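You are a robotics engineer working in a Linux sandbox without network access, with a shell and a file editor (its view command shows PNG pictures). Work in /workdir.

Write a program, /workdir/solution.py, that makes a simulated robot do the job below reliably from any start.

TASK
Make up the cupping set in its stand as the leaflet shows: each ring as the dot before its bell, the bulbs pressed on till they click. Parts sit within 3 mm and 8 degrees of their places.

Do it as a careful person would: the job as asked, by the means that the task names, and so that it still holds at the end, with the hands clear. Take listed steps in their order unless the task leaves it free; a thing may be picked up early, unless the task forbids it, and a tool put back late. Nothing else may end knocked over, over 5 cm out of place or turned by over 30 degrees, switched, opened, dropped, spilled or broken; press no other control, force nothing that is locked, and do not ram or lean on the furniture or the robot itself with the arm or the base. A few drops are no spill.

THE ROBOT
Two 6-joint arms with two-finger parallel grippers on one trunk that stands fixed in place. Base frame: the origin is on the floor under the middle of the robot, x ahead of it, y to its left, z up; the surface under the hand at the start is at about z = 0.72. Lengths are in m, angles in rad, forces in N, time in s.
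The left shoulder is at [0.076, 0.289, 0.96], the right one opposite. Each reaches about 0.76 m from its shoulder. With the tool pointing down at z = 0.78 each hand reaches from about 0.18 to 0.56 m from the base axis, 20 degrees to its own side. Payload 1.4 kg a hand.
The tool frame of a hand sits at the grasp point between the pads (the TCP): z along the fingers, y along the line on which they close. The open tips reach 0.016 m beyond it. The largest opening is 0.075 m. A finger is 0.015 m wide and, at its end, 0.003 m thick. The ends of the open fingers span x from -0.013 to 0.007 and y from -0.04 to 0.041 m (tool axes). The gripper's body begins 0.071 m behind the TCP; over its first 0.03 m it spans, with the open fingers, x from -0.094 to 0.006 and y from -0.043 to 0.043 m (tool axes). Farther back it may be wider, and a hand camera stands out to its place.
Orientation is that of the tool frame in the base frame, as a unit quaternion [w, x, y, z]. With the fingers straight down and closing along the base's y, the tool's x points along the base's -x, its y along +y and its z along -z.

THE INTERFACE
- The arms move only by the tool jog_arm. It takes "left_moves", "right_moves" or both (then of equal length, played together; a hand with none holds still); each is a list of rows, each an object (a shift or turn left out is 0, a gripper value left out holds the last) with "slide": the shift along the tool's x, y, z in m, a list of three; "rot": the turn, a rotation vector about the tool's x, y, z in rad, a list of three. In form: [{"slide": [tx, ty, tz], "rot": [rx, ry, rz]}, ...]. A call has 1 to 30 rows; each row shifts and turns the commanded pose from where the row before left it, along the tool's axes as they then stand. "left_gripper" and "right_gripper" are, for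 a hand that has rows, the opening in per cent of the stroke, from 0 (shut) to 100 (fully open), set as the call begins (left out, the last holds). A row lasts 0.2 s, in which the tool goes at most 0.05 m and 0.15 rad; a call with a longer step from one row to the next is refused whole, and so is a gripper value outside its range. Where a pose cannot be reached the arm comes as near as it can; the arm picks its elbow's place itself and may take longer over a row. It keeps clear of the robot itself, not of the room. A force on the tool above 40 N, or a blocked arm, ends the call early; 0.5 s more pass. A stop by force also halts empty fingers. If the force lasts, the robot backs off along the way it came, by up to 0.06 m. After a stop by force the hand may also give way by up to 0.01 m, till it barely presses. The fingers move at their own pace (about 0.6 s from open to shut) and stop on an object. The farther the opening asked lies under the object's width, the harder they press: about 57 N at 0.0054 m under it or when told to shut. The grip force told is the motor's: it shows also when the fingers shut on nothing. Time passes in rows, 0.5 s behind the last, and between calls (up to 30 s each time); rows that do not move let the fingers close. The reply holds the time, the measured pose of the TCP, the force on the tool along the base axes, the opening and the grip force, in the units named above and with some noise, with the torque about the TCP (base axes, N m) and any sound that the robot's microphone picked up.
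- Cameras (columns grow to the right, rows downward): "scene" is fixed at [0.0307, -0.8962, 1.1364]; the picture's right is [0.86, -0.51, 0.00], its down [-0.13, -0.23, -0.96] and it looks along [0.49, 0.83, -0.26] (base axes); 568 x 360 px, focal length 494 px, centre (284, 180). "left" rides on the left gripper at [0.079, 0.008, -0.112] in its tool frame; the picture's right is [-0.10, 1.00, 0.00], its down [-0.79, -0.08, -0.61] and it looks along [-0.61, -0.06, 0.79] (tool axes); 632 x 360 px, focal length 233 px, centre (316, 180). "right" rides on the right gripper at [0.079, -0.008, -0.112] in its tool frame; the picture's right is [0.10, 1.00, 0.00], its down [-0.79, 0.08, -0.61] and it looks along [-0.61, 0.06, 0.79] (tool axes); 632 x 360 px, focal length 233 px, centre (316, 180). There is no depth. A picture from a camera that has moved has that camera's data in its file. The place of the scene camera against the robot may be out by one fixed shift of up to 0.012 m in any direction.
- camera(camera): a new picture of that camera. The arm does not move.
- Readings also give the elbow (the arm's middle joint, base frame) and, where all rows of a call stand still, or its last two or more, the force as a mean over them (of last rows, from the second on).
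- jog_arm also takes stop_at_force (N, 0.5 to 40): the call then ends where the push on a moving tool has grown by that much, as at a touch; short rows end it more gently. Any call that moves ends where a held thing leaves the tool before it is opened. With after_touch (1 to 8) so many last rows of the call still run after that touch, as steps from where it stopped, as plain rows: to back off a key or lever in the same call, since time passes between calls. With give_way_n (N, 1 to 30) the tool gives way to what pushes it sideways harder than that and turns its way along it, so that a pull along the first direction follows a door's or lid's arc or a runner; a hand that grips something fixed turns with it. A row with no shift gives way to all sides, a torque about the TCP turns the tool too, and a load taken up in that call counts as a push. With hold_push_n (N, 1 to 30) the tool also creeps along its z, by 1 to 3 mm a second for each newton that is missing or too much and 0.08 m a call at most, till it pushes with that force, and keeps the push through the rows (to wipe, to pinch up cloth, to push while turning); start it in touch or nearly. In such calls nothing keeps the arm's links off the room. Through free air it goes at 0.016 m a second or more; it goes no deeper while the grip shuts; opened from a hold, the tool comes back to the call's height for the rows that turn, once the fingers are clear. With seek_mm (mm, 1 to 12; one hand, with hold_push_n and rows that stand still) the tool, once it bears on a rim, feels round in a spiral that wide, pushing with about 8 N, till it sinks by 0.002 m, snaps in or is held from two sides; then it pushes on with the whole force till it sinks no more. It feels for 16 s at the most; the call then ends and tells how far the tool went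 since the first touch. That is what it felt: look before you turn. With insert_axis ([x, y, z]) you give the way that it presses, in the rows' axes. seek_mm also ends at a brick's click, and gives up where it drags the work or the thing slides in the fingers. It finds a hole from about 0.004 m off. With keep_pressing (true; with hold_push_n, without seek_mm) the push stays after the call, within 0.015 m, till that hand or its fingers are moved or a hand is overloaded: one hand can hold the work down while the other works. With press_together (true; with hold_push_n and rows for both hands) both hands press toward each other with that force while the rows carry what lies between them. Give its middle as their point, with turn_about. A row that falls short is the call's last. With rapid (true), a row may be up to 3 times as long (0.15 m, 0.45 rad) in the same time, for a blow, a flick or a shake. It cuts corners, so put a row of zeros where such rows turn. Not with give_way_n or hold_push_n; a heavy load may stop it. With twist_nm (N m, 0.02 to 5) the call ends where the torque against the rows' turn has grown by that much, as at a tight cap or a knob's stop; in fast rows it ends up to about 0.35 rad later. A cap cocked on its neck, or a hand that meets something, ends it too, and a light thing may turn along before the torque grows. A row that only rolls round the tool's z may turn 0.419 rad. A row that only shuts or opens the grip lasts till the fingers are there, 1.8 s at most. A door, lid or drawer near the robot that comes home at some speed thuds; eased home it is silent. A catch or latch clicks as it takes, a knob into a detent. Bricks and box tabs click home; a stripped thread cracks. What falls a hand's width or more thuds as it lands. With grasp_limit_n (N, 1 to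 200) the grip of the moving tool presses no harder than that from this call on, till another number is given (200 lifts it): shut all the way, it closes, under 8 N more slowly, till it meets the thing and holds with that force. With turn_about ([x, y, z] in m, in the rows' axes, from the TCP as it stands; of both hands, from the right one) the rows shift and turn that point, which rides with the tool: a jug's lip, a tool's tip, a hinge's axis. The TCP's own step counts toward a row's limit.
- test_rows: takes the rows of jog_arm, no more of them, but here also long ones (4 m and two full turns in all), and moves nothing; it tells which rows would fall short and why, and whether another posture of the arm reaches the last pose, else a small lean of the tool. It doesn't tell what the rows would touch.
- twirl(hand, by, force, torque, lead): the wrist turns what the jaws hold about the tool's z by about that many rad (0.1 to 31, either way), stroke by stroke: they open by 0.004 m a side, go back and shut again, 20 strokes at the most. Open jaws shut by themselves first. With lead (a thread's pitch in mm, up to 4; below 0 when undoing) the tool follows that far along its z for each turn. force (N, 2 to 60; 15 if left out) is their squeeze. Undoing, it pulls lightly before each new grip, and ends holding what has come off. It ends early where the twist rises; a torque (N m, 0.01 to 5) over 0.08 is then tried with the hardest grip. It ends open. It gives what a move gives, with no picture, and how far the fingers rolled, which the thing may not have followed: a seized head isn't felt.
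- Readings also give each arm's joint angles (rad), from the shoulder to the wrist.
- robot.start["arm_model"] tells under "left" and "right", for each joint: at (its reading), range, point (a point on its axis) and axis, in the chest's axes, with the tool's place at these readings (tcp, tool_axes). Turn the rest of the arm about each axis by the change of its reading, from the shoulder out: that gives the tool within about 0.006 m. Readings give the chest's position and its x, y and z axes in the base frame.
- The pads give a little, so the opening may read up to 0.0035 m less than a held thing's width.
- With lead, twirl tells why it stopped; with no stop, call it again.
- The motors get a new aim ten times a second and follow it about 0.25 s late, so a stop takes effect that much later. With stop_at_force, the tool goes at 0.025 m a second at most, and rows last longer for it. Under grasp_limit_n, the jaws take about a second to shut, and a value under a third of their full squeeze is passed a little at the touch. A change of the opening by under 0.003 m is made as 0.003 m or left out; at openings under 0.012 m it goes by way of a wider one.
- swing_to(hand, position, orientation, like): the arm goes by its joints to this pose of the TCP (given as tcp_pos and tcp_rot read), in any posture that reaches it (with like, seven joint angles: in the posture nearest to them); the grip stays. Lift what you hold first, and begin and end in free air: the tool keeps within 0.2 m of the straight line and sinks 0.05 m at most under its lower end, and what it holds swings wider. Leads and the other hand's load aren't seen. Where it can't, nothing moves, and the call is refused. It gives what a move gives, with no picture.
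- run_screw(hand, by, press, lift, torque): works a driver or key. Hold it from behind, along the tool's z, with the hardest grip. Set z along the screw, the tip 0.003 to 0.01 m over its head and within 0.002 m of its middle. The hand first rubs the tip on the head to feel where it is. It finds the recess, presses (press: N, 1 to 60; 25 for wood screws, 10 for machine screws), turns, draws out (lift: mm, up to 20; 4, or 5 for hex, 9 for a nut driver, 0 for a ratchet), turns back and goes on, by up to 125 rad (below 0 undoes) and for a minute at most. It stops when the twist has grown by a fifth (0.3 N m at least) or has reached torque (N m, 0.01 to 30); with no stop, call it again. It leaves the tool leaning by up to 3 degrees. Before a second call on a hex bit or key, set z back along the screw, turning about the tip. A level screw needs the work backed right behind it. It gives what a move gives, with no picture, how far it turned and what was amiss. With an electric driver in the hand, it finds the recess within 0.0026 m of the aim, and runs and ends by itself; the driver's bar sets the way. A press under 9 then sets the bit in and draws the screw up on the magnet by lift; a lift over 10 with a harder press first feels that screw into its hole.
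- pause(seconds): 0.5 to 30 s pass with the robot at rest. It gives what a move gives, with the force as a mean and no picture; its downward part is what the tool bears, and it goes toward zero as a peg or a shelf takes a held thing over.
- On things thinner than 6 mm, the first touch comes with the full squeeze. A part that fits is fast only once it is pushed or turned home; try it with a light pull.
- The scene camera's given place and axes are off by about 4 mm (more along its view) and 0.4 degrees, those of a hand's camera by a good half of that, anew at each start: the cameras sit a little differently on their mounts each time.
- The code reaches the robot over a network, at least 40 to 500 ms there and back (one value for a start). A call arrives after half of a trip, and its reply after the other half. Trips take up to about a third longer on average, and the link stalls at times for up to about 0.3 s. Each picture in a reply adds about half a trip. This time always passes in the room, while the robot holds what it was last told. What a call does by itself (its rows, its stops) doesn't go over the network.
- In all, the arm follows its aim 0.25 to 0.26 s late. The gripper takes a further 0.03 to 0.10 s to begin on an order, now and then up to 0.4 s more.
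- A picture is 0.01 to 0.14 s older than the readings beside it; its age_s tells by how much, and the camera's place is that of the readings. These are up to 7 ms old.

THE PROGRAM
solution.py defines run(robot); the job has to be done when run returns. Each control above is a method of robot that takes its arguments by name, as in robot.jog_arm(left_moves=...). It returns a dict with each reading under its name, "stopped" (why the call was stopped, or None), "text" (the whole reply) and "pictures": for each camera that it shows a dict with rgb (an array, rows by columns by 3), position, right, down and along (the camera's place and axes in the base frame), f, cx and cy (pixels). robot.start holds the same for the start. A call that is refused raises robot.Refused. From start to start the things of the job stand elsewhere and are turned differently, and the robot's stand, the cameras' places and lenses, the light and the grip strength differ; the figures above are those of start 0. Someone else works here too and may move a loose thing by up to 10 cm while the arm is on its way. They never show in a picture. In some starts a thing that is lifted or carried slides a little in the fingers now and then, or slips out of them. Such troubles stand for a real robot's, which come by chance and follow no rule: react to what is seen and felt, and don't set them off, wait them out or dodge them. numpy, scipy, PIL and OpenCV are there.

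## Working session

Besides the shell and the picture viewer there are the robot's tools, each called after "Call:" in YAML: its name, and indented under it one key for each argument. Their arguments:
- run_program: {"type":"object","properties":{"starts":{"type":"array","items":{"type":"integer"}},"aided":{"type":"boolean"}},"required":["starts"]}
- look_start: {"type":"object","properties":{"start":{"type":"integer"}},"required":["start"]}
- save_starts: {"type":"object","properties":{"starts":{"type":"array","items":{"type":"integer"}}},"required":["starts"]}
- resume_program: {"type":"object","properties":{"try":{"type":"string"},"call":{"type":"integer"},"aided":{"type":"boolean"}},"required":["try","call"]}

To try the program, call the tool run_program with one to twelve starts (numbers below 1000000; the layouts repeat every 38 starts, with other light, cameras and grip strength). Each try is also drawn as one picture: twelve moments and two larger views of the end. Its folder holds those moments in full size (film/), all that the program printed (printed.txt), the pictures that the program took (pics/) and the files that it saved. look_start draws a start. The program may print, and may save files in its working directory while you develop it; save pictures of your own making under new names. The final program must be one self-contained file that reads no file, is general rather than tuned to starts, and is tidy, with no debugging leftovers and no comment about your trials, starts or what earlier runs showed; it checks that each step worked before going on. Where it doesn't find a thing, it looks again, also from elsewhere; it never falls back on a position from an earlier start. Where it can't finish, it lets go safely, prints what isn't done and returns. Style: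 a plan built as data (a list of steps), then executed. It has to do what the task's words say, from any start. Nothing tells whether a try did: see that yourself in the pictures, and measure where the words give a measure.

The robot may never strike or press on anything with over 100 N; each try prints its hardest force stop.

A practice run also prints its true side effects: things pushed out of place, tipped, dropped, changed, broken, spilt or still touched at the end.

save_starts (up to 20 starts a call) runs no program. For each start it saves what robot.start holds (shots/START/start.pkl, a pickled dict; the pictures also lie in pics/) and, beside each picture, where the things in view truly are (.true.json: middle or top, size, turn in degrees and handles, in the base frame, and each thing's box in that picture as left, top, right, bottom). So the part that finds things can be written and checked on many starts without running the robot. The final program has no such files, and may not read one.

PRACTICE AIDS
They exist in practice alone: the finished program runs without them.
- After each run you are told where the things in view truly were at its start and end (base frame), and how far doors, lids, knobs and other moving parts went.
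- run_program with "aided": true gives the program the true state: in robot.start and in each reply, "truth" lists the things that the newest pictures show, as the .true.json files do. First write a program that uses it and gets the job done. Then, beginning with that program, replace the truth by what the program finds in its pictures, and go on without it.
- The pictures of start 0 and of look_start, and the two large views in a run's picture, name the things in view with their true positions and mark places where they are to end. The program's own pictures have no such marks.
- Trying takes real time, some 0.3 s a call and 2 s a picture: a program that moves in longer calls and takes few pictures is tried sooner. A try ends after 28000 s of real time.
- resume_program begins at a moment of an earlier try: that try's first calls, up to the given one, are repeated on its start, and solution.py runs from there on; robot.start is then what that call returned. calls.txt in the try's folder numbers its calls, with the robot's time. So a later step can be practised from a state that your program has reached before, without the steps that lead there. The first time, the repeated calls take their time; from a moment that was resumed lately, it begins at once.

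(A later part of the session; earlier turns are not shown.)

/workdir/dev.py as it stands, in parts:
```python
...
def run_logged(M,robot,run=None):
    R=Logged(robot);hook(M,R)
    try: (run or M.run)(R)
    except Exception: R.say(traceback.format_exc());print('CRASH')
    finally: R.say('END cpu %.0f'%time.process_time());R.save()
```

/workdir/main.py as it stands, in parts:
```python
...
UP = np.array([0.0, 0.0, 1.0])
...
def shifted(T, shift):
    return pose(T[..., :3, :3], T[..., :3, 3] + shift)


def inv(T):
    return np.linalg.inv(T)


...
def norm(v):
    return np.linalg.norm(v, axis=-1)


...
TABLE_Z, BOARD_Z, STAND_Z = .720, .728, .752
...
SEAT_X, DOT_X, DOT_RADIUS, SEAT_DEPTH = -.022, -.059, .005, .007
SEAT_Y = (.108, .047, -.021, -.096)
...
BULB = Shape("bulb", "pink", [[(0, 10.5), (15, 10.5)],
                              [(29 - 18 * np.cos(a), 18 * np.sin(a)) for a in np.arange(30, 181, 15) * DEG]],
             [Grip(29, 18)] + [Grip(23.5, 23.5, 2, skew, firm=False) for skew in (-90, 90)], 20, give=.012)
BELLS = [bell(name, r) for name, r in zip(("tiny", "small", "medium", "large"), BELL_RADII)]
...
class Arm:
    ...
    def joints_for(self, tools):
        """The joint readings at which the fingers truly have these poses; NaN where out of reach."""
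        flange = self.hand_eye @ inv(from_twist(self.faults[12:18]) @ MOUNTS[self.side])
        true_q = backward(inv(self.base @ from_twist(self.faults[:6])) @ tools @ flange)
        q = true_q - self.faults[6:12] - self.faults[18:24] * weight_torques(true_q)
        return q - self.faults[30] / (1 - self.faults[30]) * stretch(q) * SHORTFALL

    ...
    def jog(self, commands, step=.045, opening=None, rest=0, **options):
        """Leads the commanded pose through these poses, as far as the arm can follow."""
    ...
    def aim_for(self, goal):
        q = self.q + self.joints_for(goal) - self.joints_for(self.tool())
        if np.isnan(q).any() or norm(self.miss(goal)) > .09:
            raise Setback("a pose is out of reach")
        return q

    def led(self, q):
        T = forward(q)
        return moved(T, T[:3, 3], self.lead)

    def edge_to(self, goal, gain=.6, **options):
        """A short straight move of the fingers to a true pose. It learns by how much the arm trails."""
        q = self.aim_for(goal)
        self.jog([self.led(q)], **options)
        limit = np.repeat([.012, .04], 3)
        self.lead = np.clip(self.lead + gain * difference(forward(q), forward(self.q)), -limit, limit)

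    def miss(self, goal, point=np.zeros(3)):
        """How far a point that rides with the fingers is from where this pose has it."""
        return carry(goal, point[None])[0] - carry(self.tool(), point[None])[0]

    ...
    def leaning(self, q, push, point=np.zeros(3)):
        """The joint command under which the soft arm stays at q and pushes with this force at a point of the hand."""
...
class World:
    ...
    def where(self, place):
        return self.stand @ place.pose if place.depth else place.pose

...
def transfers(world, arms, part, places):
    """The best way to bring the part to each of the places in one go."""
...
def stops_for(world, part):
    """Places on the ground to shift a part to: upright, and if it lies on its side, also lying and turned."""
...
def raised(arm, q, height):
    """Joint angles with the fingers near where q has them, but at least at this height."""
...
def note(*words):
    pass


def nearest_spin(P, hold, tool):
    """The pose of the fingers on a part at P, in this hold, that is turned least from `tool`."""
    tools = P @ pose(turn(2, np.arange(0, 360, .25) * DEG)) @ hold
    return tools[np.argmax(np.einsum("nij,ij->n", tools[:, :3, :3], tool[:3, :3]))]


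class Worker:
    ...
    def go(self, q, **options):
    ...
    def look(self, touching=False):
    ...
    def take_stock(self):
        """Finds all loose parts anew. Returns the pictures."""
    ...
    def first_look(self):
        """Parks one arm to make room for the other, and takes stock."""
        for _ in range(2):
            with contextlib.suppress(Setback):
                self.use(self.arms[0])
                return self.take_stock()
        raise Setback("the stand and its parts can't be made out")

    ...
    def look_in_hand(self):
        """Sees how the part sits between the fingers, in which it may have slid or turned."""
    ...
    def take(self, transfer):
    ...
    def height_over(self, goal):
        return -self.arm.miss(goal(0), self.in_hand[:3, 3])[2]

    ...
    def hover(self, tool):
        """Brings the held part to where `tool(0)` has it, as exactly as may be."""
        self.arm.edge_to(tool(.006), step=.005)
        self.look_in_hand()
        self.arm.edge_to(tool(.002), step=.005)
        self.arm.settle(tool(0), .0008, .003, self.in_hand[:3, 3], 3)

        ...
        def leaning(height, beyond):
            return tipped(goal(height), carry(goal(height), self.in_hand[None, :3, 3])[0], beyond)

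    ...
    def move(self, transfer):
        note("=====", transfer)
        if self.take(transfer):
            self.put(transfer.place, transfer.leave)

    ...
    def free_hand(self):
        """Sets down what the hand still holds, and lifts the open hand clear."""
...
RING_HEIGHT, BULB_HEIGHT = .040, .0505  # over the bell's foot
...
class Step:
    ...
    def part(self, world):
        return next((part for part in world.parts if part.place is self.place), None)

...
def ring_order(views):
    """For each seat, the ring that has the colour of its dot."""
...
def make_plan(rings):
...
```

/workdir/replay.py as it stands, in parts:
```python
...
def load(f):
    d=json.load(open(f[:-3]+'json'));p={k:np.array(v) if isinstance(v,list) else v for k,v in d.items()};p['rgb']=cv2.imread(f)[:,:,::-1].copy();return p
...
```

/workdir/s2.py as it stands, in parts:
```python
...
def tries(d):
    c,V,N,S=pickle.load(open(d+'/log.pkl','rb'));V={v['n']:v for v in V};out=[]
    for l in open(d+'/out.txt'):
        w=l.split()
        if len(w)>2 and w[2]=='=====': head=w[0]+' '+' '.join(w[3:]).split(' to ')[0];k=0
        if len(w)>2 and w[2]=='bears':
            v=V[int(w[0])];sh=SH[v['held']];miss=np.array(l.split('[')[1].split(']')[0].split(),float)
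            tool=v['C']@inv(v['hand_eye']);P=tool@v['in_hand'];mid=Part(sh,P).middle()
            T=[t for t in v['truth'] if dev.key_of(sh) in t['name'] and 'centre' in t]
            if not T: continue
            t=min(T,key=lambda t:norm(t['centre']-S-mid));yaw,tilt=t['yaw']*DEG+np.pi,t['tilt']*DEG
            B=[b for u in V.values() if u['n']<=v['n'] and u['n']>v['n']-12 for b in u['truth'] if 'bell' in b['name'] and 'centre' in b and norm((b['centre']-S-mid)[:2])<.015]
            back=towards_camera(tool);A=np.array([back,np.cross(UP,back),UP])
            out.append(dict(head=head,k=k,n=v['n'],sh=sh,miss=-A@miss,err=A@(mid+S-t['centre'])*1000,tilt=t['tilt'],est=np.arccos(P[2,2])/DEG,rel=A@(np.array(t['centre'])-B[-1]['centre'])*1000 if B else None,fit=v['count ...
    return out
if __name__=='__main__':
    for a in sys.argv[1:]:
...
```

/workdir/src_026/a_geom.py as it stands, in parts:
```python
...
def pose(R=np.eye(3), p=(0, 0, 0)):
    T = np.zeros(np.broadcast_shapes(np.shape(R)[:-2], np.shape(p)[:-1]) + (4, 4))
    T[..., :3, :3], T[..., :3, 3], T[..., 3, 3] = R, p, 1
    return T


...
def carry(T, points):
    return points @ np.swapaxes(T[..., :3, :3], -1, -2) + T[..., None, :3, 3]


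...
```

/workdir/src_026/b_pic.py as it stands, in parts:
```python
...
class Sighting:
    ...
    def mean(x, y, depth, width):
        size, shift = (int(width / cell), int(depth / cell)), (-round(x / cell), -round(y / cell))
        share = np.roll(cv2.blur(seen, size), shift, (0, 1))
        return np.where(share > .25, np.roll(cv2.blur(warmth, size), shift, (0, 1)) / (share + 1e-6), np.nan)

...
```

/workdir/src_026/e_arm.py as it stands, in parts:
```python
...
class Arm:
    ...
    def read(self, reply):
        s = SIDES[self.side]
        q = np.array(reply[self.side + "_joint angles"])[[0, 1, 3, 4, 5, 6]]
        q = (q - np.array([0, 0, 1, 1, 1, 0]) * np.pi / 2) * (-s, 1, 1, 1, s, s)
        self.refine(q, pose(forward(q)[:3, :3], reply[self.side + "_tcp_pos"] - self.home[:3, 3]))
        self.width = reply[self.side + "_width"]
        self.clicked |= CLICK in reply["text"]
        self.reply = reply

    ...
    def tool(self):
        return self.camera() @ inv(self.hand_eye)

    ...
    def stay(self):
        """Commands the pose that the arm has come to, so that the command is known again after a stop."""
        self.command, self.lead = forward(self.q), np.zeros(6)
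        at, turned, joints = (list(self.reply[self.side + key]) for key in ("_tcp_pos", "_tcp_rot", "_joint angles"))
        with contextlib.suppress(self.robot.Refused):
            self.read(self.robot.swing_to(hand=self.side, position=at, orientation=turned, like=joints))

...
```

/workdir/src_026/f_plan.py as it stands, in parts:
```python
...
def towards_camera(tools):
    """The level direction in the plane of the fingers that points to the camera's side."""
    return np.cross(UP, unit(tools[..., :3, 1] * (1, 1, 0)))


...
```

```bash
cd /workdir && cat > s4.py <<'EOF'
# per try: track of the held part's foot (back, across, height over its place) after each jog
import sys,pickle,glob
from s2 import *
def P_of(r,h):
    w,x,y,z=r[h+'_tcp_rot'];return pose(Rotation.from_quat([x,y,z,w]).as_matrix(),r[h+'_tcp_pos'])
def tracks(d):
    c,V,N,S=pickle.load(open(d+'/log.pkl','rb'));V={v['n']:v for v in V};out=[]
    for t in tries(d):
        if t['rel'] is None or not(t['sh'] is BULB or t['sh'].bore): continue
        n=t['n'];m=max(k for k in V if k<n);v=V[m];h=v['h'];tool=v['C']@inv(v['hand_eye'])
        T0=P_of(c[m-2][2],h);back=towards_camera(tool);A=np.array([back,np.cross(UP,back),UP])
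        foot=(tool@v['in_hand'])[:3,3];y=min(SEAT_Y,key=lambda y:abs(y-foot[1]))
        tgt=carry(v['stand'],np.array([[SEAT_X,y,STAND_Z-SEAT_DEPTH+(BULB_HEIGHT if t['sh'] is BULB else RING_HEIGHT)]]))[0]
        t['track']=np.array([A@((tool@inv(T0)@P_of(c[k-1][2],h)@v['in_hand'])[:3,3]-tgt)*1000 for k in range(m-1,n) if c[k-1][0]=='jog_arm'])
        t['rest']=[c[k-1][1][h+'_moves'][-1]=={'slide':[0,0,0]} for k in range(m-1,n) if c[k-1][0]=='jog_arm']
        t['ok']=t['miss'][2]<3.5+(t['sh'] is BULB);t['i']=t['rest'].index(True);out.append(t)
    return out
if __name__=='__main__':
    for a in sys.argv[1:]:
        r,*ns=a.split(':')
        for t in tracks('runs/'+r):
            if t['head'].split()[0] in ns: print(t['n'],' '.join(('|' if k==t['i'] else '')+'(%.1f %.1f %.0f)'%tuple(x) for k,x in enumerate(t['track'])),t['ok'])
EOF
python s4.py 026_start3:641:340 026_start5:752 026_start1:506 026_start23:504
```

```text
368 (-0.7 1.1 33) (-0.4 -0.9 29) |(0.7 -1.7 23) (1.5 0.0 14) (1.7 -0.8 10) (1.1 -0.9 9) False
379 (1.1 0.8 14) (0.7 0.7 15) (0.3 0.6 14) (-0.9 0.5 12) |(-0.2 0.1 10) (-0.3 0.4 5) (-0.6 0.3 4) False
390 (-0.4 0.9 15) (0.8 1.5 12) (-0.9 0.7 10) (-0.2 1.6 9) (0.0 1.5 9) |(0.5 1.4 6) (1.2 1.0 4) False
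399 (0.2 -1.0 16) (0.9 -1.5 14) (0.5 -0.1 9) |(1.1 0.4 6) (3.3 -0.9 5) False
410 (2.0 1.2 10) (2.0 1.6 9) (-0.0 0.8 8) (-1.0 0.5 8) |(-1.7 -1.1 8) (-1.8 -0.9 4) (-1.6 -1.0 4) False
421 (-1.3 -0.9 16) (-0.7 -1.1 13) (-1.2 -0.1 10) (-0.0 -0.8 10) (0.6 -0.0 9) |(0.9 -0.7 8) (1.0 -0.4 5) False
429 (0.5 0.5 13) (0.3 0.1 12) |(0.2 0.6 5) (0.1 -0.4 4) False
439 (-0.4 0.5 15) (-0.3 -0.1 13) (-1.7 -0.7 13) (-1.0 -0.2 12) |(-1.4 -0.5 10) (-1.1 -1.2 9) False
450 (0.7 0.7 19) (1.4 -0.5 15) (0.9 1.0 12) (1.4 1.0 13) (1.6 -0.5 15) |(1.9 -0.1 10) (2.3 -0.6 9) False
461 (2.3 2.0 14) (2.4 1.9 14) (0.9 2.0 12) (0.5 2.4 11) (0.9 -1.2 17) |(0.3 0.7 10) (0.1 0.1 8) False
473 (-0.5 1.2 19) (-0.6 -0.3 18) (-0.6 -0.4 15) (0.7 0.2 14) (0.0 0.3 14) |(0.3 1.0 8) (0.9 1.1 -0) (1.3 0.6 -1) True
669 (2.7 -0.2 21) (1.5 -0.8 16) (-1.2 -0.2 17) (-1.7 -0.4 17) (-0.2 -0.4 15) |(-1.2 -0.0 14) (-2.8 0.2 9) (-7.1 0.3 10) False
678 (1.8 -0.0 17) (0.8 -0.4 17) |(-1.0 -0.3 14) (-0.2 -0.4 9) (-2.8 -0.5 7) False
688 (1.4 -0.3 16) (0.0 -0.4 17) (-0.2 0.8 13) (1.1 1.7 12) |(-0.8 1.2 9) (-4.7 1.4 9) False
698 (2.1 1.7 16) (1.8 -0.1 16) (1.6 -1.1 16) |(-0.2 -1.3 12) (-2.2 -1.1 8) (-5.0 -1.3 9) False
710 (0.0 -1.4 17) (-0.3 -1.8 17) (-2.9 -1.1 17) (-1.5 -0.3 14) (-0.9 -0.4 14) |(-0.3 -0.5 9) (-1.2 -0.0 2) (-3.2 0.0 2) True
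778 (0.2 2.3 23) (1.0 1.7 17) (1.1 -0.3 13) (1.2 0.1 14) (0.4 1.5 14) |(-0.2 0.7 12) (-3.1 1.0 9) False
789 (0.7 -1.4 17) (-0.1 -0.4 18) (-0.6 -0.0 16) (-0.3 1.4 16) (0.2 1.1 15) |(0.7 0.9 10) (-3.4 2.0 8) False
800 (3.8 -0.1 13) (-0.5 1.4 16) (-1.0 1.2 15) (-0.5 0.6 14) (2.4 0.3 11) |(-0.6 1.4 9) (-4.8 2.3 8) False
811 (1.2 0.8 14) (0.4 0.1 14) (-0.9 -0.3 15) (-1.0 -0.3 14) (-0.8 -0.6 13) |(-0.6 -1.6 9) (-3.1 0.0 8) False
821 (2.2 -1.4 16) (-0.2 0.5 16) (0.3 0.5 13) (0.6 1.9 12) |(-1.9 2.8 10) (-6.4 3.9 9) False
833 (0.5 0.9 16) (0.8 1.1 15) (2.3 0.3 13) (1.8 -0.5 13) (1.9 -1.3 13) |(-0.2 -0.4 13) (-0.4 0.0 9) (-1.0 -0.3 6) False
844 (1.8 -0.4 15) (-0.0 0.5 15) (-1.0 0.8 14) (0.8 -0.0 10) |(-0.7 0.0 8) (-1.0 0.4 2) (-2.0 0.5 2) True
532 (2.4 -0.6 23) (0.2 0.1 19) (0.6 -0.3 16) |(-0.3 -0.4 10) (-6.1 0.4 12) False
543 (0.6 0.9 14) (1.5 1.7 15) (0.2 0.6 16) (0.3 0.0 16) (0.7 -1.2 15) |(0.6 -1.8 15) (0.6 -0.9 12) False
554 (0.8 0.7 22) (-0.4 2.2 23) (-0.2 2.7 17) (0.1 2.2 17) (0.3 3.0 15) |(0.3 3.1 10) (-4.2 2.5 11) False
564 (1.4 1.1 16) (-1.5 1.0 19) (-0.6 0.7 18) (0.5 0.2 17) |(1.0 -0.9 12) (-1.2 -1.2 10) False
575 (1.9 -0.8 20) (1.3 -3.0 19) (-0.5 -2.2 18) (-0.3 -0.8 14) (-1.8 0.8 16) |(-2.7 0.6 11) (-7.2 0.9 12) False
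583 (-1.3 0.9 17) (1.8 2.0 14) |(0.3 1.9 16) (-0.1 1.8 14) False
593 (0.6 0.9 23) (0.6 0.8 22) (0.3 2.3 19) (1.1 0.3 16) |(0.7 0.2 12) (-2.6 1.0 10) False
603 (-1.0 0.2 18) (-4.1 -0.3 21) (-3.0 1.3 15) (-1.0 0.5 12) |(-1.4 -0.1 11) (-3.8 -1.5 11) False
614 (3.5 0.7 17) (3.6 0.8 17) (3.0 -0.4 18) |(3.6 0.8 13) (2.9 1.4 6) (3.1 1.5 0) (3.0 1.3 0) True
529 (-1.6 -0.7 23) (-0.2 -0.2 18) (-0.2 -0.0 16) (1.4 -0.1 15) |(1.2 0.0 11) (-6.3 -0.4 12) False
541 (1.7 -0.2 16) (0.7 -0.4 16) (0.1 0.6 17) (0.5 0.8 16) (0.3 1.5 16) |(-0.7 2.0 15) (0.3 2.6 11) (-2.6 2.8 9) False
551 (0.9 1.4 17) (-0.6 1.5 17) (-1.4 1.1 14) (1.3 0.7 11) |(0.4 0.3 8) (-2.8 -0.4 8) False
562 (2.3 0.2 13) (1.5 -1.1 12) (1.2 -1.5 12) (1.5 -0.9 11) (0.5 -1.1 13) |(-1.0 -1.2 13) (-2.3 -0.5 11) False
573 (-1.8 -0.2 23) (-2.5 0.0 22) (-0.1 -0.1 16) (1.1 -1.3 15) (1.1 -0.7 15) |(-1.2 -0.1 11) (-2.9 -0.7 9) False
586 (1.3 0.3 15) (3.0 -0.4 14) (2.4 0.5 14) (0.5 0.6 15) (1.8 1.4 14) |(2.8 1.6 11) (0.5 1.7 7) (1.1 1.7 2) (0.4 1.5 1) True
```

```bash
cd /workdir && cat > tmp/t.py <<'EOF'
import sys;sys.path.insert(0,'/workdir')
from s4 import *
T=sum([tracks(d) for d in sorted(glob.glob('runs/026_start*'))],[])
def at(t,z):
    tr=t['track'][t['i']-1:];k=np.argmax(tr[:,2]<z) if (tr[:,2]<z).any() else len(tr)-1
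    if k==0 or tr[k,2]>=z: return tr[k]
    s=(tr[k-1,2]-z)/(tr[k-1,2]-tr[k,2]);return tr[k-1]+s*(tr[k]-tr[k-1])
for name,sel in (('ring',lambda t:t['sh'].bore),('bulb<30',lambda t:t['sh'] is BULB and t['lean']<30),('bulb>30',lambda t:t['sh'] is BULB and t['lean']>=30)):
    U=[t for t in T if sel(t)];print(name,len(U),'ok',sum(t['ok'] for t in U),'first',sum(t['ok'] for t in U if t['k']==0),'/',sum(t['k']==0 for t in U))
    print('  stuck heights',np.histogram([t['miss'][2] for t in U if not t['ok']],np.arange(3,17))[0],'est err',np.mean([t['err'] for t in U if t['k']==0],0),np.std([t['err'] for t in U if t['k']==0],0))
    F=np.array([t['track'][t['i']] for t in U if t['k']==0]);print('  first landing',F.mean(0),F.std(0),'hover',np.array([t['track'][t['i']-1] for t in U if t['k']==0]).std(0))
    L=np.array([t['track'][t['i']][:2]-t['err'][:2] for t in U]);ok=np.array([t['ok'] for t in U])
    for ax in (0,1):
        b=np.clip(np.round(L[:,ax]),-3,3);print('  ',' '.join('%d:%d/%d'%(v,ok[b==v].sum(),(b==v).sum()) for v in range(-3,4)))
EOF
python tmp/t.py; cat e20.py | head -70; grep -n "^9[0-9] \|^10[0-9] " runs/026_start3/calls.txt | head -2 | cut -c1-200
```

```text
ring 78 ok 32 first 18 / 32
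  stuck heights [ 0  4  2  1  0  4  8 23  3  0  1  0  0] est err [-0.4 -0.1  0.4] [0.7 0.6 0.7]
  first landing [-0.1  0.2 21. ] [0.8 1.  1.7] hover [0.6 0.8 1.4]
   -3:1/1 -2:1/5 -1:8/17 0:6/15 1:11/24 2:2/9 3:3/7
   -3:0/1 -2:1/4 -1:6/18 0:14/27 1:7/17 2:4/8 3:0/3
bulb<30 21 ok 12 first 7 / 12
  stuck heights [0 0 0 0 0 2 2 3 0 1 1 0 0] est err [-0.1  0.1  0. ] [0.7 0.7 0.6]
  first landing [ 0.3 -0.1 11.7] [1.6 0.8 2.1] hover [1.3 0.9 1.5]
   -3:1/1 -2:0/0 -1:2/7 0:5/7 1:1/2 2:1/1 3:2/3
   -3:0/0 -2:1/4 -1:3/4 0:4/6 1:2/3 2:2/4 3:0/0
bulb>30 69 ok 20 first 6 / 20
  stuck heights [ 0  0  0  2  3  8  8 13  6  6  2  1  0] est err [-0.2 -0.5  0.7] [1.2 0.6 1.2]
  first landing [-0.1  0.1 11.4] [0.9 0.7 1.1] hover [0.8 0.8 1.3]
   -3:0/7 -2:0/4 -1:5/14 0:8/25 1:2/10 2:2/4 3:3/5
   -3:0/1 -2:1/5 -1:3/9 0:5/17 1:5/23 2:6/11 3:0/3
from main import *
import main,dev
def run(R):
    W=Worker(R);w=W.world
    w.parts=[Part(shape) for shape in [BOTTLE, MUSHROOM] + BELLS + RINGS + [BULB] * 4]
    plan=make_plan(ring_order(W.take_stock()))
    rng=np.random.default_rng(int(abs(R.start['left_tcp_pos'][0])*1e5))
    opts=[]
    for s in [s for s in plan if s.stage in(2,3)]:
        p=[p for p in w.parts if p.shape is s.shape][0]
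        if p.pose is not None: opts.append((transfers(w,W.arms,p,[s.place])[0].cost+rng.random()-1.5*(s.stage==2),s,p))
    for _,s,part in sorted(opts,key=lambda o:o[0])[:3]:
        t=transfers(w,W.arms,part,[s.place])[0];main.note('=====',t)
        if not W.take(t): continue
        arm,place=W.arm,s.place;shift=np.zeros(3);r=part.shape.profile[0,1]
        def goal(h): return shifted(nearest_spin(w.where(place),inv(W.in_hand),t.leave),UP*h+shift)
        def true():
            W.look(touching=True)
            c=[x for x in R.truth if dev.key_of(part.shape) in x['name']][0];S=[x for x in R.truth if x['name']=='cupping stand'][0]
            P=arm.tool()@W.in_hand;f=np.array(c['centre'])-P[:3,2]*part.shape.height/2;o=f-np.array(S['centre'])-place.pose[:3,3]
            return np.round(np.r_[o@u,o@v,f[2]-STAND_Z]*1000).astype(int),c['tilt']
        def height(): return -arm.miss(goal(0),W.in_hand[:3,3])[2]
        W.go(raised(arm,arm.joints_for(goal(0)),goal(place.depth+.03)[2,3]),step=.035);W.look_in_hand(t.hold.grip,.003)
        arm.edge_to(goal(place.depth+.016),step=.008)
        v=unit(arm.tool()[:3,1]*(1,1,0));u=-np.cross(v,UP)   # u: towards the camera's side
        variants=[0,4,7,'H']*3
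        for k,th in enumerate(variants+[7]):
            shift=(v*rng.choice([-1,1])*[0,.001,.002,0][k//4])+u*.001
            angle=0 if th=='H' else th*DEG
            def tilted(h,along=0,a=angle):
                G=goal(h);return moved(G,carry(G,W.in_hand[None,:3,3])[0],np.r_[u*along,np.cross(UP,u)*a])
            d=0 if th=='H' else -.0035;dip=r*np.sin(angle);foot=W.in_hand[:3,3]
            arm.edge_to(tilted(place.depth+dip+.009,d),step=.005);W.look_in_hand(t.hold.grip,.002);foot=W.in_hand[:3,3]
            arm.edge_to(tilted(place.depth+dip+.005,d),step=.005)
            arm.settle(tilted(place.depth+dip+.003,d),.0008,.003,foot,3)
            out=[];t0=R.t
            try:
                if th=='H':
                    base=arm.led(arm.aim_for(goal(place.depth)))
                    arm.jog([shifted(base,.0025*p+UP*z) for p,z in zip(np.tile(circle(6),(10,1)),np.linspace(.002,-.005,60))],step=.01)
                    c,tilt=true();out.append('%s'%c)
                else:
                    q=arm.aim_for(tilted(place.depth-.001,d))
                    arm.jog([arm.led(q),arm.led(arm.leaning(q,-.8*UP,foot))],step=.002,rest=1)
                    c,tilt=true();out.append('%s'%c)
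                    q=arm.aim_for(tilted(place.depth-.002,0))
                    arm.jog([arm.led(arm.leaning(q,-1.2*UP+2.2*u,foot))],step=.002,rest=1)
                    c,tilt=true();out.append('%s'%c)
                    q=arm.aim_for(goal(height()-.001))
                    arm.jog([arm.led(arm.leaning(q,-2*UP+1.2*u,foot))],step=.003,rest=1)
                    c,tilt=true();out.append('%s'%c)
                arm.jog([arm.led(arm.leaning(arm.aim_for(goal(height())),-5*UP,foot))],step=.004,rest=1)
                c,tilt=true();out.append('%s'%c)
            except Setback as e: out.append(str(e)[:60])
            R.say('TRIAL',part.shape.name[:4],th,' '.join(out),'t%d'%tilt,'%.0fs'%(R.t-t0),'OK' if c[2]<-3.5 else 'FAIL')
            arm.jog([arm.led(arm.aim_for(goal(height())))],step=.006)
            if k==12: break
            arm.edge_to(goal(place.depth+.012),0,step=.005)
        arm.jog([],opening=min(t.hold.width+2*FINGER_GAP,FULL_OPENING),rest=3)
        W.held,part.placed,part.pose=None,True,w.where(place);W.lift(LIFT);W.shows_at(part,w.where(place));W.lift(.025)
90:90 208.8 s jog_arm
91:91 213.8 s jog_arm
```

```bash
cd /workdir && cat > e27.py <<'EOF'
from main import *
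import main,dev
def carrying(R,W):
    w=W.world;part=[p for p in w.parts if p.shape is BELLS[0]][0];rng=np.random.default_rng(1)
    for k in range(11):
        try:
            stops=[s for s in stops_for(w,part) if s.pose[2,2]<.5]
            ts=[t for t in transfers(w,W.arms,part,stops) if t.cost<1.6]
            W.move(max(ts,key=lambda t:norm(t.place.pose[:3,3]-part.pose[:3,3])+.1*rng.random()))
        except Setback as e:
            R.say('SETBACK',e);W.free_hand();W.take_stock()
            if part.pose is None: return
def run(R):
    W=Worker(R);w=W.world
    plan=make_plan(ring_order(W.first_look()))
    tiny=[p for p in w.parts if p.shape is BELLS[0]][0]
    if tiny.pose[2,2]<.5: return carrying(R,W)
    while not tiny.place: W.move(transfers(w,W.arms,tiny,[[s for s in plan if s.shape is BELLS[0]][0].place])[0])
    place=[s for s in plan if s.stage==5][0].place
    while True:
        t=min((transfers(w,W.arms,p,[place])[0] for p in w.parts if p.shape is BULB and p.pose[2,2]<.5),key=lambda t:t.cost)
        main.note('=====',t)
        if W.take(t): break
    arm=W.arm;part=t.part
    def goal(h): return shifted(nearest_spin(w.where(place),inv(W.in_hand),t.leave),UP*h)
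    W.go(raised(arm,arm.joints_for(t.leave),t.leave[2,3]+place.depth+.03),step=.035);W.look_in_hand()
    arm.edge_to(goal(place.depth+.016),step=.008)
    H=lambda:W.height_over(goal)
    for k,v in enumerate('ABC'*14):
        back=towards_camera(arm.tool());A=np.array([back,np.cross(UP,back),UP]);out=[]
        rec=lambda:out.append('(%.1f %.1f %.0f)'%tuple(-A@arm.miss(goal(0),W.in_hand[:3,3])*1000))
        W.hover(lambda rise:goal(place.depth+.004+rise));rec();foot=W.in_hand[:3,3]
        aim=place.depth-.001;arm.edge_to(goal(aim),0,step=.002,rest=1);rec()
        if v=='A':
            while aim>-.003 and H()-aim<.006:
                aim=max(min(H()-.009,aim-.003),-.003);arm.edge_to(goal(aim),0,step=.002,rest=1);rec()
        else:
            drop,forces=(0,(1.5,3,3,3,3)) if v=='B' else (.003,(1,2.5,2.5,2.5,2.5))
            for i,F in enumerate(forces):
                before=H();arm.jog([arm.led(arm.leaning(arm.aim_for(goal(before-drop)),-F*UP,foot))],step=.002,rest=1);rec()
                if H()<.0025 or i and H()>before-.001: break
        W.look(touching=True);rec()
        b=[x for x in R.truth if 'tiny' in x['name']];c=min([x for x in R.truth if 'bulb' in x['name']],key=lambda x:-x['centre'][2])
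        R.say('TRIAL',v,' '.join(out),'bell t',b and b[0]['tilt'],'bulb',c['centre'][2],c['tilt'],'OK' if c['centre'][2]<.8225 else 'FAIL')
        if arm.clicked: return
        arm.edge_to(goal(H()),0,step=.006);arm.edge_to(goal(place.depth+.012),0,step=.004)
EOF
cat > solution.py <<'EOF'
import sys; sys.path.insert(0,'/workdir')
import main,dev,e27
def run(robot): dev.run_logged(main,robot,e27.run)
EOF
python -c "import solution"
```

```text
(no output)
```

Call:
run_program:
  starts: [3,5,7,35]
  aided: true

```text
start 3: the program ran to its end; ended at 703 s after 550 calls; force stops 0; side effects: cupping tiny bulb is still touched; picture: runs/027_start3/film.png
truly, at the start (base frame, m): tiny cupping bell middle [0.525, 0.24, 0.759], turned -90.0 degrees; size ring middle [0.372, 0.083, 0.725], turned 94.0 degrees; small cupping bell middle [0.679, 0.123, 0.759], turned -8.0 degrees; size ring middle [0.403, -0.104, 0.73], turned -163.0 degrees; medium cupping bell middle [0.671, 0.041, 0.759], turned 167.0 degrees; size ring middle [0.367, 0.017, 0.725], turned -95.0 degrees; large cupping bell middle [0.528, -0.16, 0.759], turned -90.0 degrees; size ring middle [0.417, 0.011, 0.733], turned 20.0 degrees; glide oil bottle middle [0.667, -0.047, 0.771], turned -150.0 degrees; jade mushroom middle [0.652, 0.258, 0.753], turned -122.0 degrees; suction bulb middle [0.354, 0.248, 0.736], turned 166.0 degrees; suction bulb middle [0.507, 0.349, 0.736], turned 59.0 degrees; suction bulb middle [0.452, -0.105, 0.751], turned -90.0 degrees; suction bulb middle [0.445, -0.245, 0.736], turned -133.0 degrees; blue toner plug middle [0.442, -0.454, 0.726], turned 90.0 degrees; orange toner plug middle [0.442, -0.412, 0.726], turned 90.0 degrees
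truly, at the end (base frame, m): tiny cupping bell middle [0.577, 0.131, 0.766], turned -118.0 degrees; size ring middle [0.372, 0.083, 0.725], turned 94.0 degrees; small cupping bell middle [0.679, 0.123, 0.759], turned -8.0 degrees; size ring middle [0.403, -0.104, 0.73], turned -162.0 degrees; medium cupping bell middle [0.671, 0.041, 0.759], turned 167.0 degrees; size ring middle [0.367, 0.017, 0.725], turned -95.0 degrees; large cupping bell middle [0.528, -0.16, 0.759], turned -90.0 degrees; size ring middle [0.417, 0.011, 0.733], turned 20.0 degrees; glide oil bottle middle [0.667, -0.047, 0.771], turned -150.0 degrees; jade mushroom middle [0.652, 0.258, 0.753], turned -122.0 degrees; suction bulb middle [0.536, 0.146, 0.837], turned 137.0 degrees; suction bulb middle [0.507, 0.349, 0.736], turned 59.0 degrees; suction bulb middle [0.452, -0.105, 0.751], turned -90.0 degrees; suction bulb middle [0.445, -0.245, 0.736], turned -133.0 degrees; cupping stand middle [0.56, 0.04, 0.74], turned -90.0 degrees; parts board middle [0.565, 0.04, 0.73], turned -90.0 degrees

start 5: the program ran to its end; ended at 783 s after 511 calls; force stops 0; side effects: cupping tiny bulb is still touched; picture: runs/027_start5/film.png
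truly, at the start (base frame, m): tiny cupping bell middle [0.525, 0.29, 0.759], turned -90.0 degrees; size ring middle [0.367, 0.281, 0.725], turned -45.0 degrees; small cupping bell middle [0.597, 0.29, 0.759], turned -90.0 degrees; size ring middle [0.4, 0.02, 0.729], turned -132.0 degrees; medium cupping bell middle [0.696, 0.081, 0.759], turned -123.0 degrees; size ring middle [0.33, -0.198, 0.725], turned -155.0 degrees; large cupping bell middle [0.558, -0.157, 0.759], turned 39.0 degrees; size ring middle [0.37, -0.147, 0.725], turned 13.0 degrees; glide oil bottle middle [0.699, -0.088, 0.771], turned 35.0 degrees; jade mushroom middle [0.669, 0.249, 0.753], turned -5.0 degrees; suction bulb middle [0.357, 0.21, 0.736], turned 36.0 degrees; suction bulb middle [0.491, 0.366, 0.736], turned -136.0 degrees; suction bulb middle [0.452, -0.055, 0.751], turned -90.0 degrees; suction bulb middle [0.452, -0.125, 0.751], turned -90.0 degrees; green toner plug middle [0.442, -0.447, 0.726], turned 90.0 degrees; blue toner plug middle [0.442, -0.404, 0.726], turned 90.0 degrees
truly, at the end (base frame, m): tiny cupping bell middle [0.537, 0.199, 0.775], turned -105.0 degrees; size ring middle [0.367, 0.281, 0.725], turned -45.0 degrees; small cupping bell middle [0.597, 0.29, 0.759], turned -90.0 degrees; size ring middle [0.399, 0.02, 0.729], turned -132.0 degrees; medium cupping bell middle [0.696, 0.081, 0.759], turned -123.0 degrees; size ring middle [0.33, -0.198, 0.725], turned -155.0 degrees; large cupping bell middle [0.558, -0.157, 0.759], turned 39.0 degrees; size ring middle [0.37, -0.147, 0.725], turned 13.0 degrees; glide oil bottle middle [0.699, -0.088, 0.771], turned 35.0 degrees; jade mushroom middle [0.669, 0.249, 0.753], turned -5.0 degrees; suction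 bulb middle [0.538, 0.199, 0.835], turned -103.0 degrees; suction bulb middle [0.491, 0.366, 0.736], turned -136.0 degrees; suction bulb middle [0.452, -0.055, 0.751], turned -90.0 degrees; suction bulb middle [0.452, -0.125, 0.751], turned -90.0 degrees; cupping stand middle [0.56, 0.09, 0.74], turned -90.0 degrees; parts board middle [0.565, 0.09, 0.73], turned -90.0 degrees

start 7: the program ran to its end; ended at 872 s after 411 calls; force stops 0; side effects: none; picture: runs/027_start7/film.png
truly, at the start (base frame, m): tiny cupping bell middle [0.548, 0.263, 0.734], turned 41.0 degrees; size ring middle [0.354, 0.084, 0.73], turned -153.0 degrees; small cupping bell middle [0.626, 0.101, 0.759], turned 60.0 degrees; size ring middle [0.296, -0.161, 0.725], turned -174.0 degrees; medium cupping bell middle [0.646, -0.189, 0.759], turned -100.0 degrees; size ring middle [0.327, -0.352, 0.725], turned 67.0 degrees; large cupping bell middle [0.485, -0.299, 0.759], turned -96.0 degrees; size ring middle [0.322, -0.297, 0.725], turned 37.0 degrees; glide oil bottle middle [0.64, -0.095, 0.771], turned 73.0 degrees; jade mushroom middle [0.632, 0.029, 0.753], turned 95.0 degrees; suction bulb middle [0.297, 0.035, 0.736], turned 103.0 degrees; suction bulb middle [0.297, 0.127, 0.736], turned 93.0 degrees; suction bulb middle [0.402, -0.205, 0.751], turned -90.0 degrees; suction bulb middle [0.402, -0.275, 0.751], turned -90.0 degrees; cupping stand middle [0.51, -0.06, 0.74], turned -90.0 degrees; parts board middle [0.515, -0.06, 0.73], turned -90.0 degrees
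truly, at the end (base frame, m): tiny cupping bell middle [0.31, -0.06, 0.734], turned 13.0 degrees; size ring middle [0.353, 0.084, 0.73], turned -153.0 degrees; small cupping bell middle [0.626, 0.101, 0.759], turned 60.0 degrees; size ring middle [0.296, -0.161, 0.725], turned -174.0 degrees; medium cupping bell middle [0.646, -0.189, 0.759], turned -100.0 degrees; size ring middle [0.327, -0.352, 0.725], turned 67.0 degrees; large cupping bell middle [0.485, -0.299, 0.759], turned -96.0 degrees; size ring middle [0.322, -0.297, 0.725], turned 37.0 degrees; glide oil bottle middle [0.64, -0.095, 0.771], turned 73.0 degrees; jade mushroom middle [0.632, 0.029, 0.753], turned 95.0 degrees; suction bulb middle [0.297, 0.035, 0.736], turned 103.0 degrees; suction bulb middle [0.297, 0.127, 0.736], turned 93.0 degrees; suction bulb middle [0.402, -0.205, 0.751], turned -90.0 degrees; suction bulb middle [0.402, -0.275, 0.751], turned -90.0 degrees; cupping stand middle [0.51, -0.06, 0.74], turned -90.0 degrees; parts board middle [0.515, -0.06, 0.73], turned -90.0 degrees

start 35: the program ran to its end; ended at 491 s after 277 calls; force stops 0; side effects: none; picture: runs/027_start35/film.png
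truly, at the start (base frame, m): tiny cupping bell middle [0.462, 0.258, 0.733], turned 148.0 degrees; size ring middle [0.428, 0.212, 0.725], turned 95.0 degrees; small cupping bell middle [0.627, 0.051, 0.759], turned 80.0 degrees; size ring middle [0.368, -0.083, 0.733], turned -87.0 degrees; medium cupping bell middle [0.652, -0.239, 0.759], turned 0.0 degrees; size ring middle [0.262, -0.289, 0.725], turned 113.0 degrees; large cupping bell middle [0.478, -0.26, 0.759], turned -90.0 degrees; size ring middle [0.298, -0.118, 0.725], turned 39.0 degrees; glide oil bottle middle [0.642, -0.018, 0.771], turned -18.0 degrees; jade mushroom middle [0.651, -0.139, 0.753], turned -151.0 degrees; suction bulb middle [0.331, 0.238, 0.736], turned 34.0 degrees; suction bulb middle [0.272, 0.116, 0.736], turned -38.0 degrees; suction bulb middle [0.402, -0.205, 0.751], turned -90.0 degrees; suction bulb middle [0.468, -0.357, 0.736], turned -152.0 degrees; yellow toner plug middle [0.392, -0.384, 0.726], turned 90.0 degrees; cupping stand middle [0.51, -0.06, 0.74], turned -90.0 degrees
truly, at the end (base frame, m): tiny cupping bell middle [0.45, 0.14, 0.742], turned -14.0 degrees; size ring middle [0.428, 0.212, 0.725], turned 95.0 degrees; small cupping bell middle [0.627, 0.051, 0.759], turned 80.0 degrees; size ring middle [0.368, -0.083, 0.733], turned -87.0 degrees; medium cupping bell middle [0.652, -0.239, 0.759], turned 0.0 degrees; size ring middle [0.262, -0.289, 0.725], turned 113.0 degrees; large cupping bell middle [0.478, -0.26, 0.759], turned -90.0 degrees; size ring middle [0.298, -0.118, 0.725], turned 39.0 degrees; glide oil bottle middle [0.642, -0.018, 0.771], turned -18.0 degrees; jade mushroom middle [0.651, -0.139, 0.753], turned -151.0 degrees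; suction bulb middle [0.331, 0.238, 0.736], turned 34.0 degrees; suction bulb middle [0.272, 0.116, 0.736], turned -38.0 degrees; suction bulb middle [0.402, -0.205, 0.751], turned -90.0 degrees; suction bulb middle [0.468, -0.357, 0.736], turned -152.0 degrees; cupping stand middle [0.51, -0.06, 0.74], turned -90.0 degrees; purple face towel middle [0.45, 0.376, 0.743], its own corners [[0.378, 0.454, 0.728], [0.372, 0.297, 0.739], [0.514, 0.305, 0.753], [0.466, 0.432, 0.763]], 29% lying open
```

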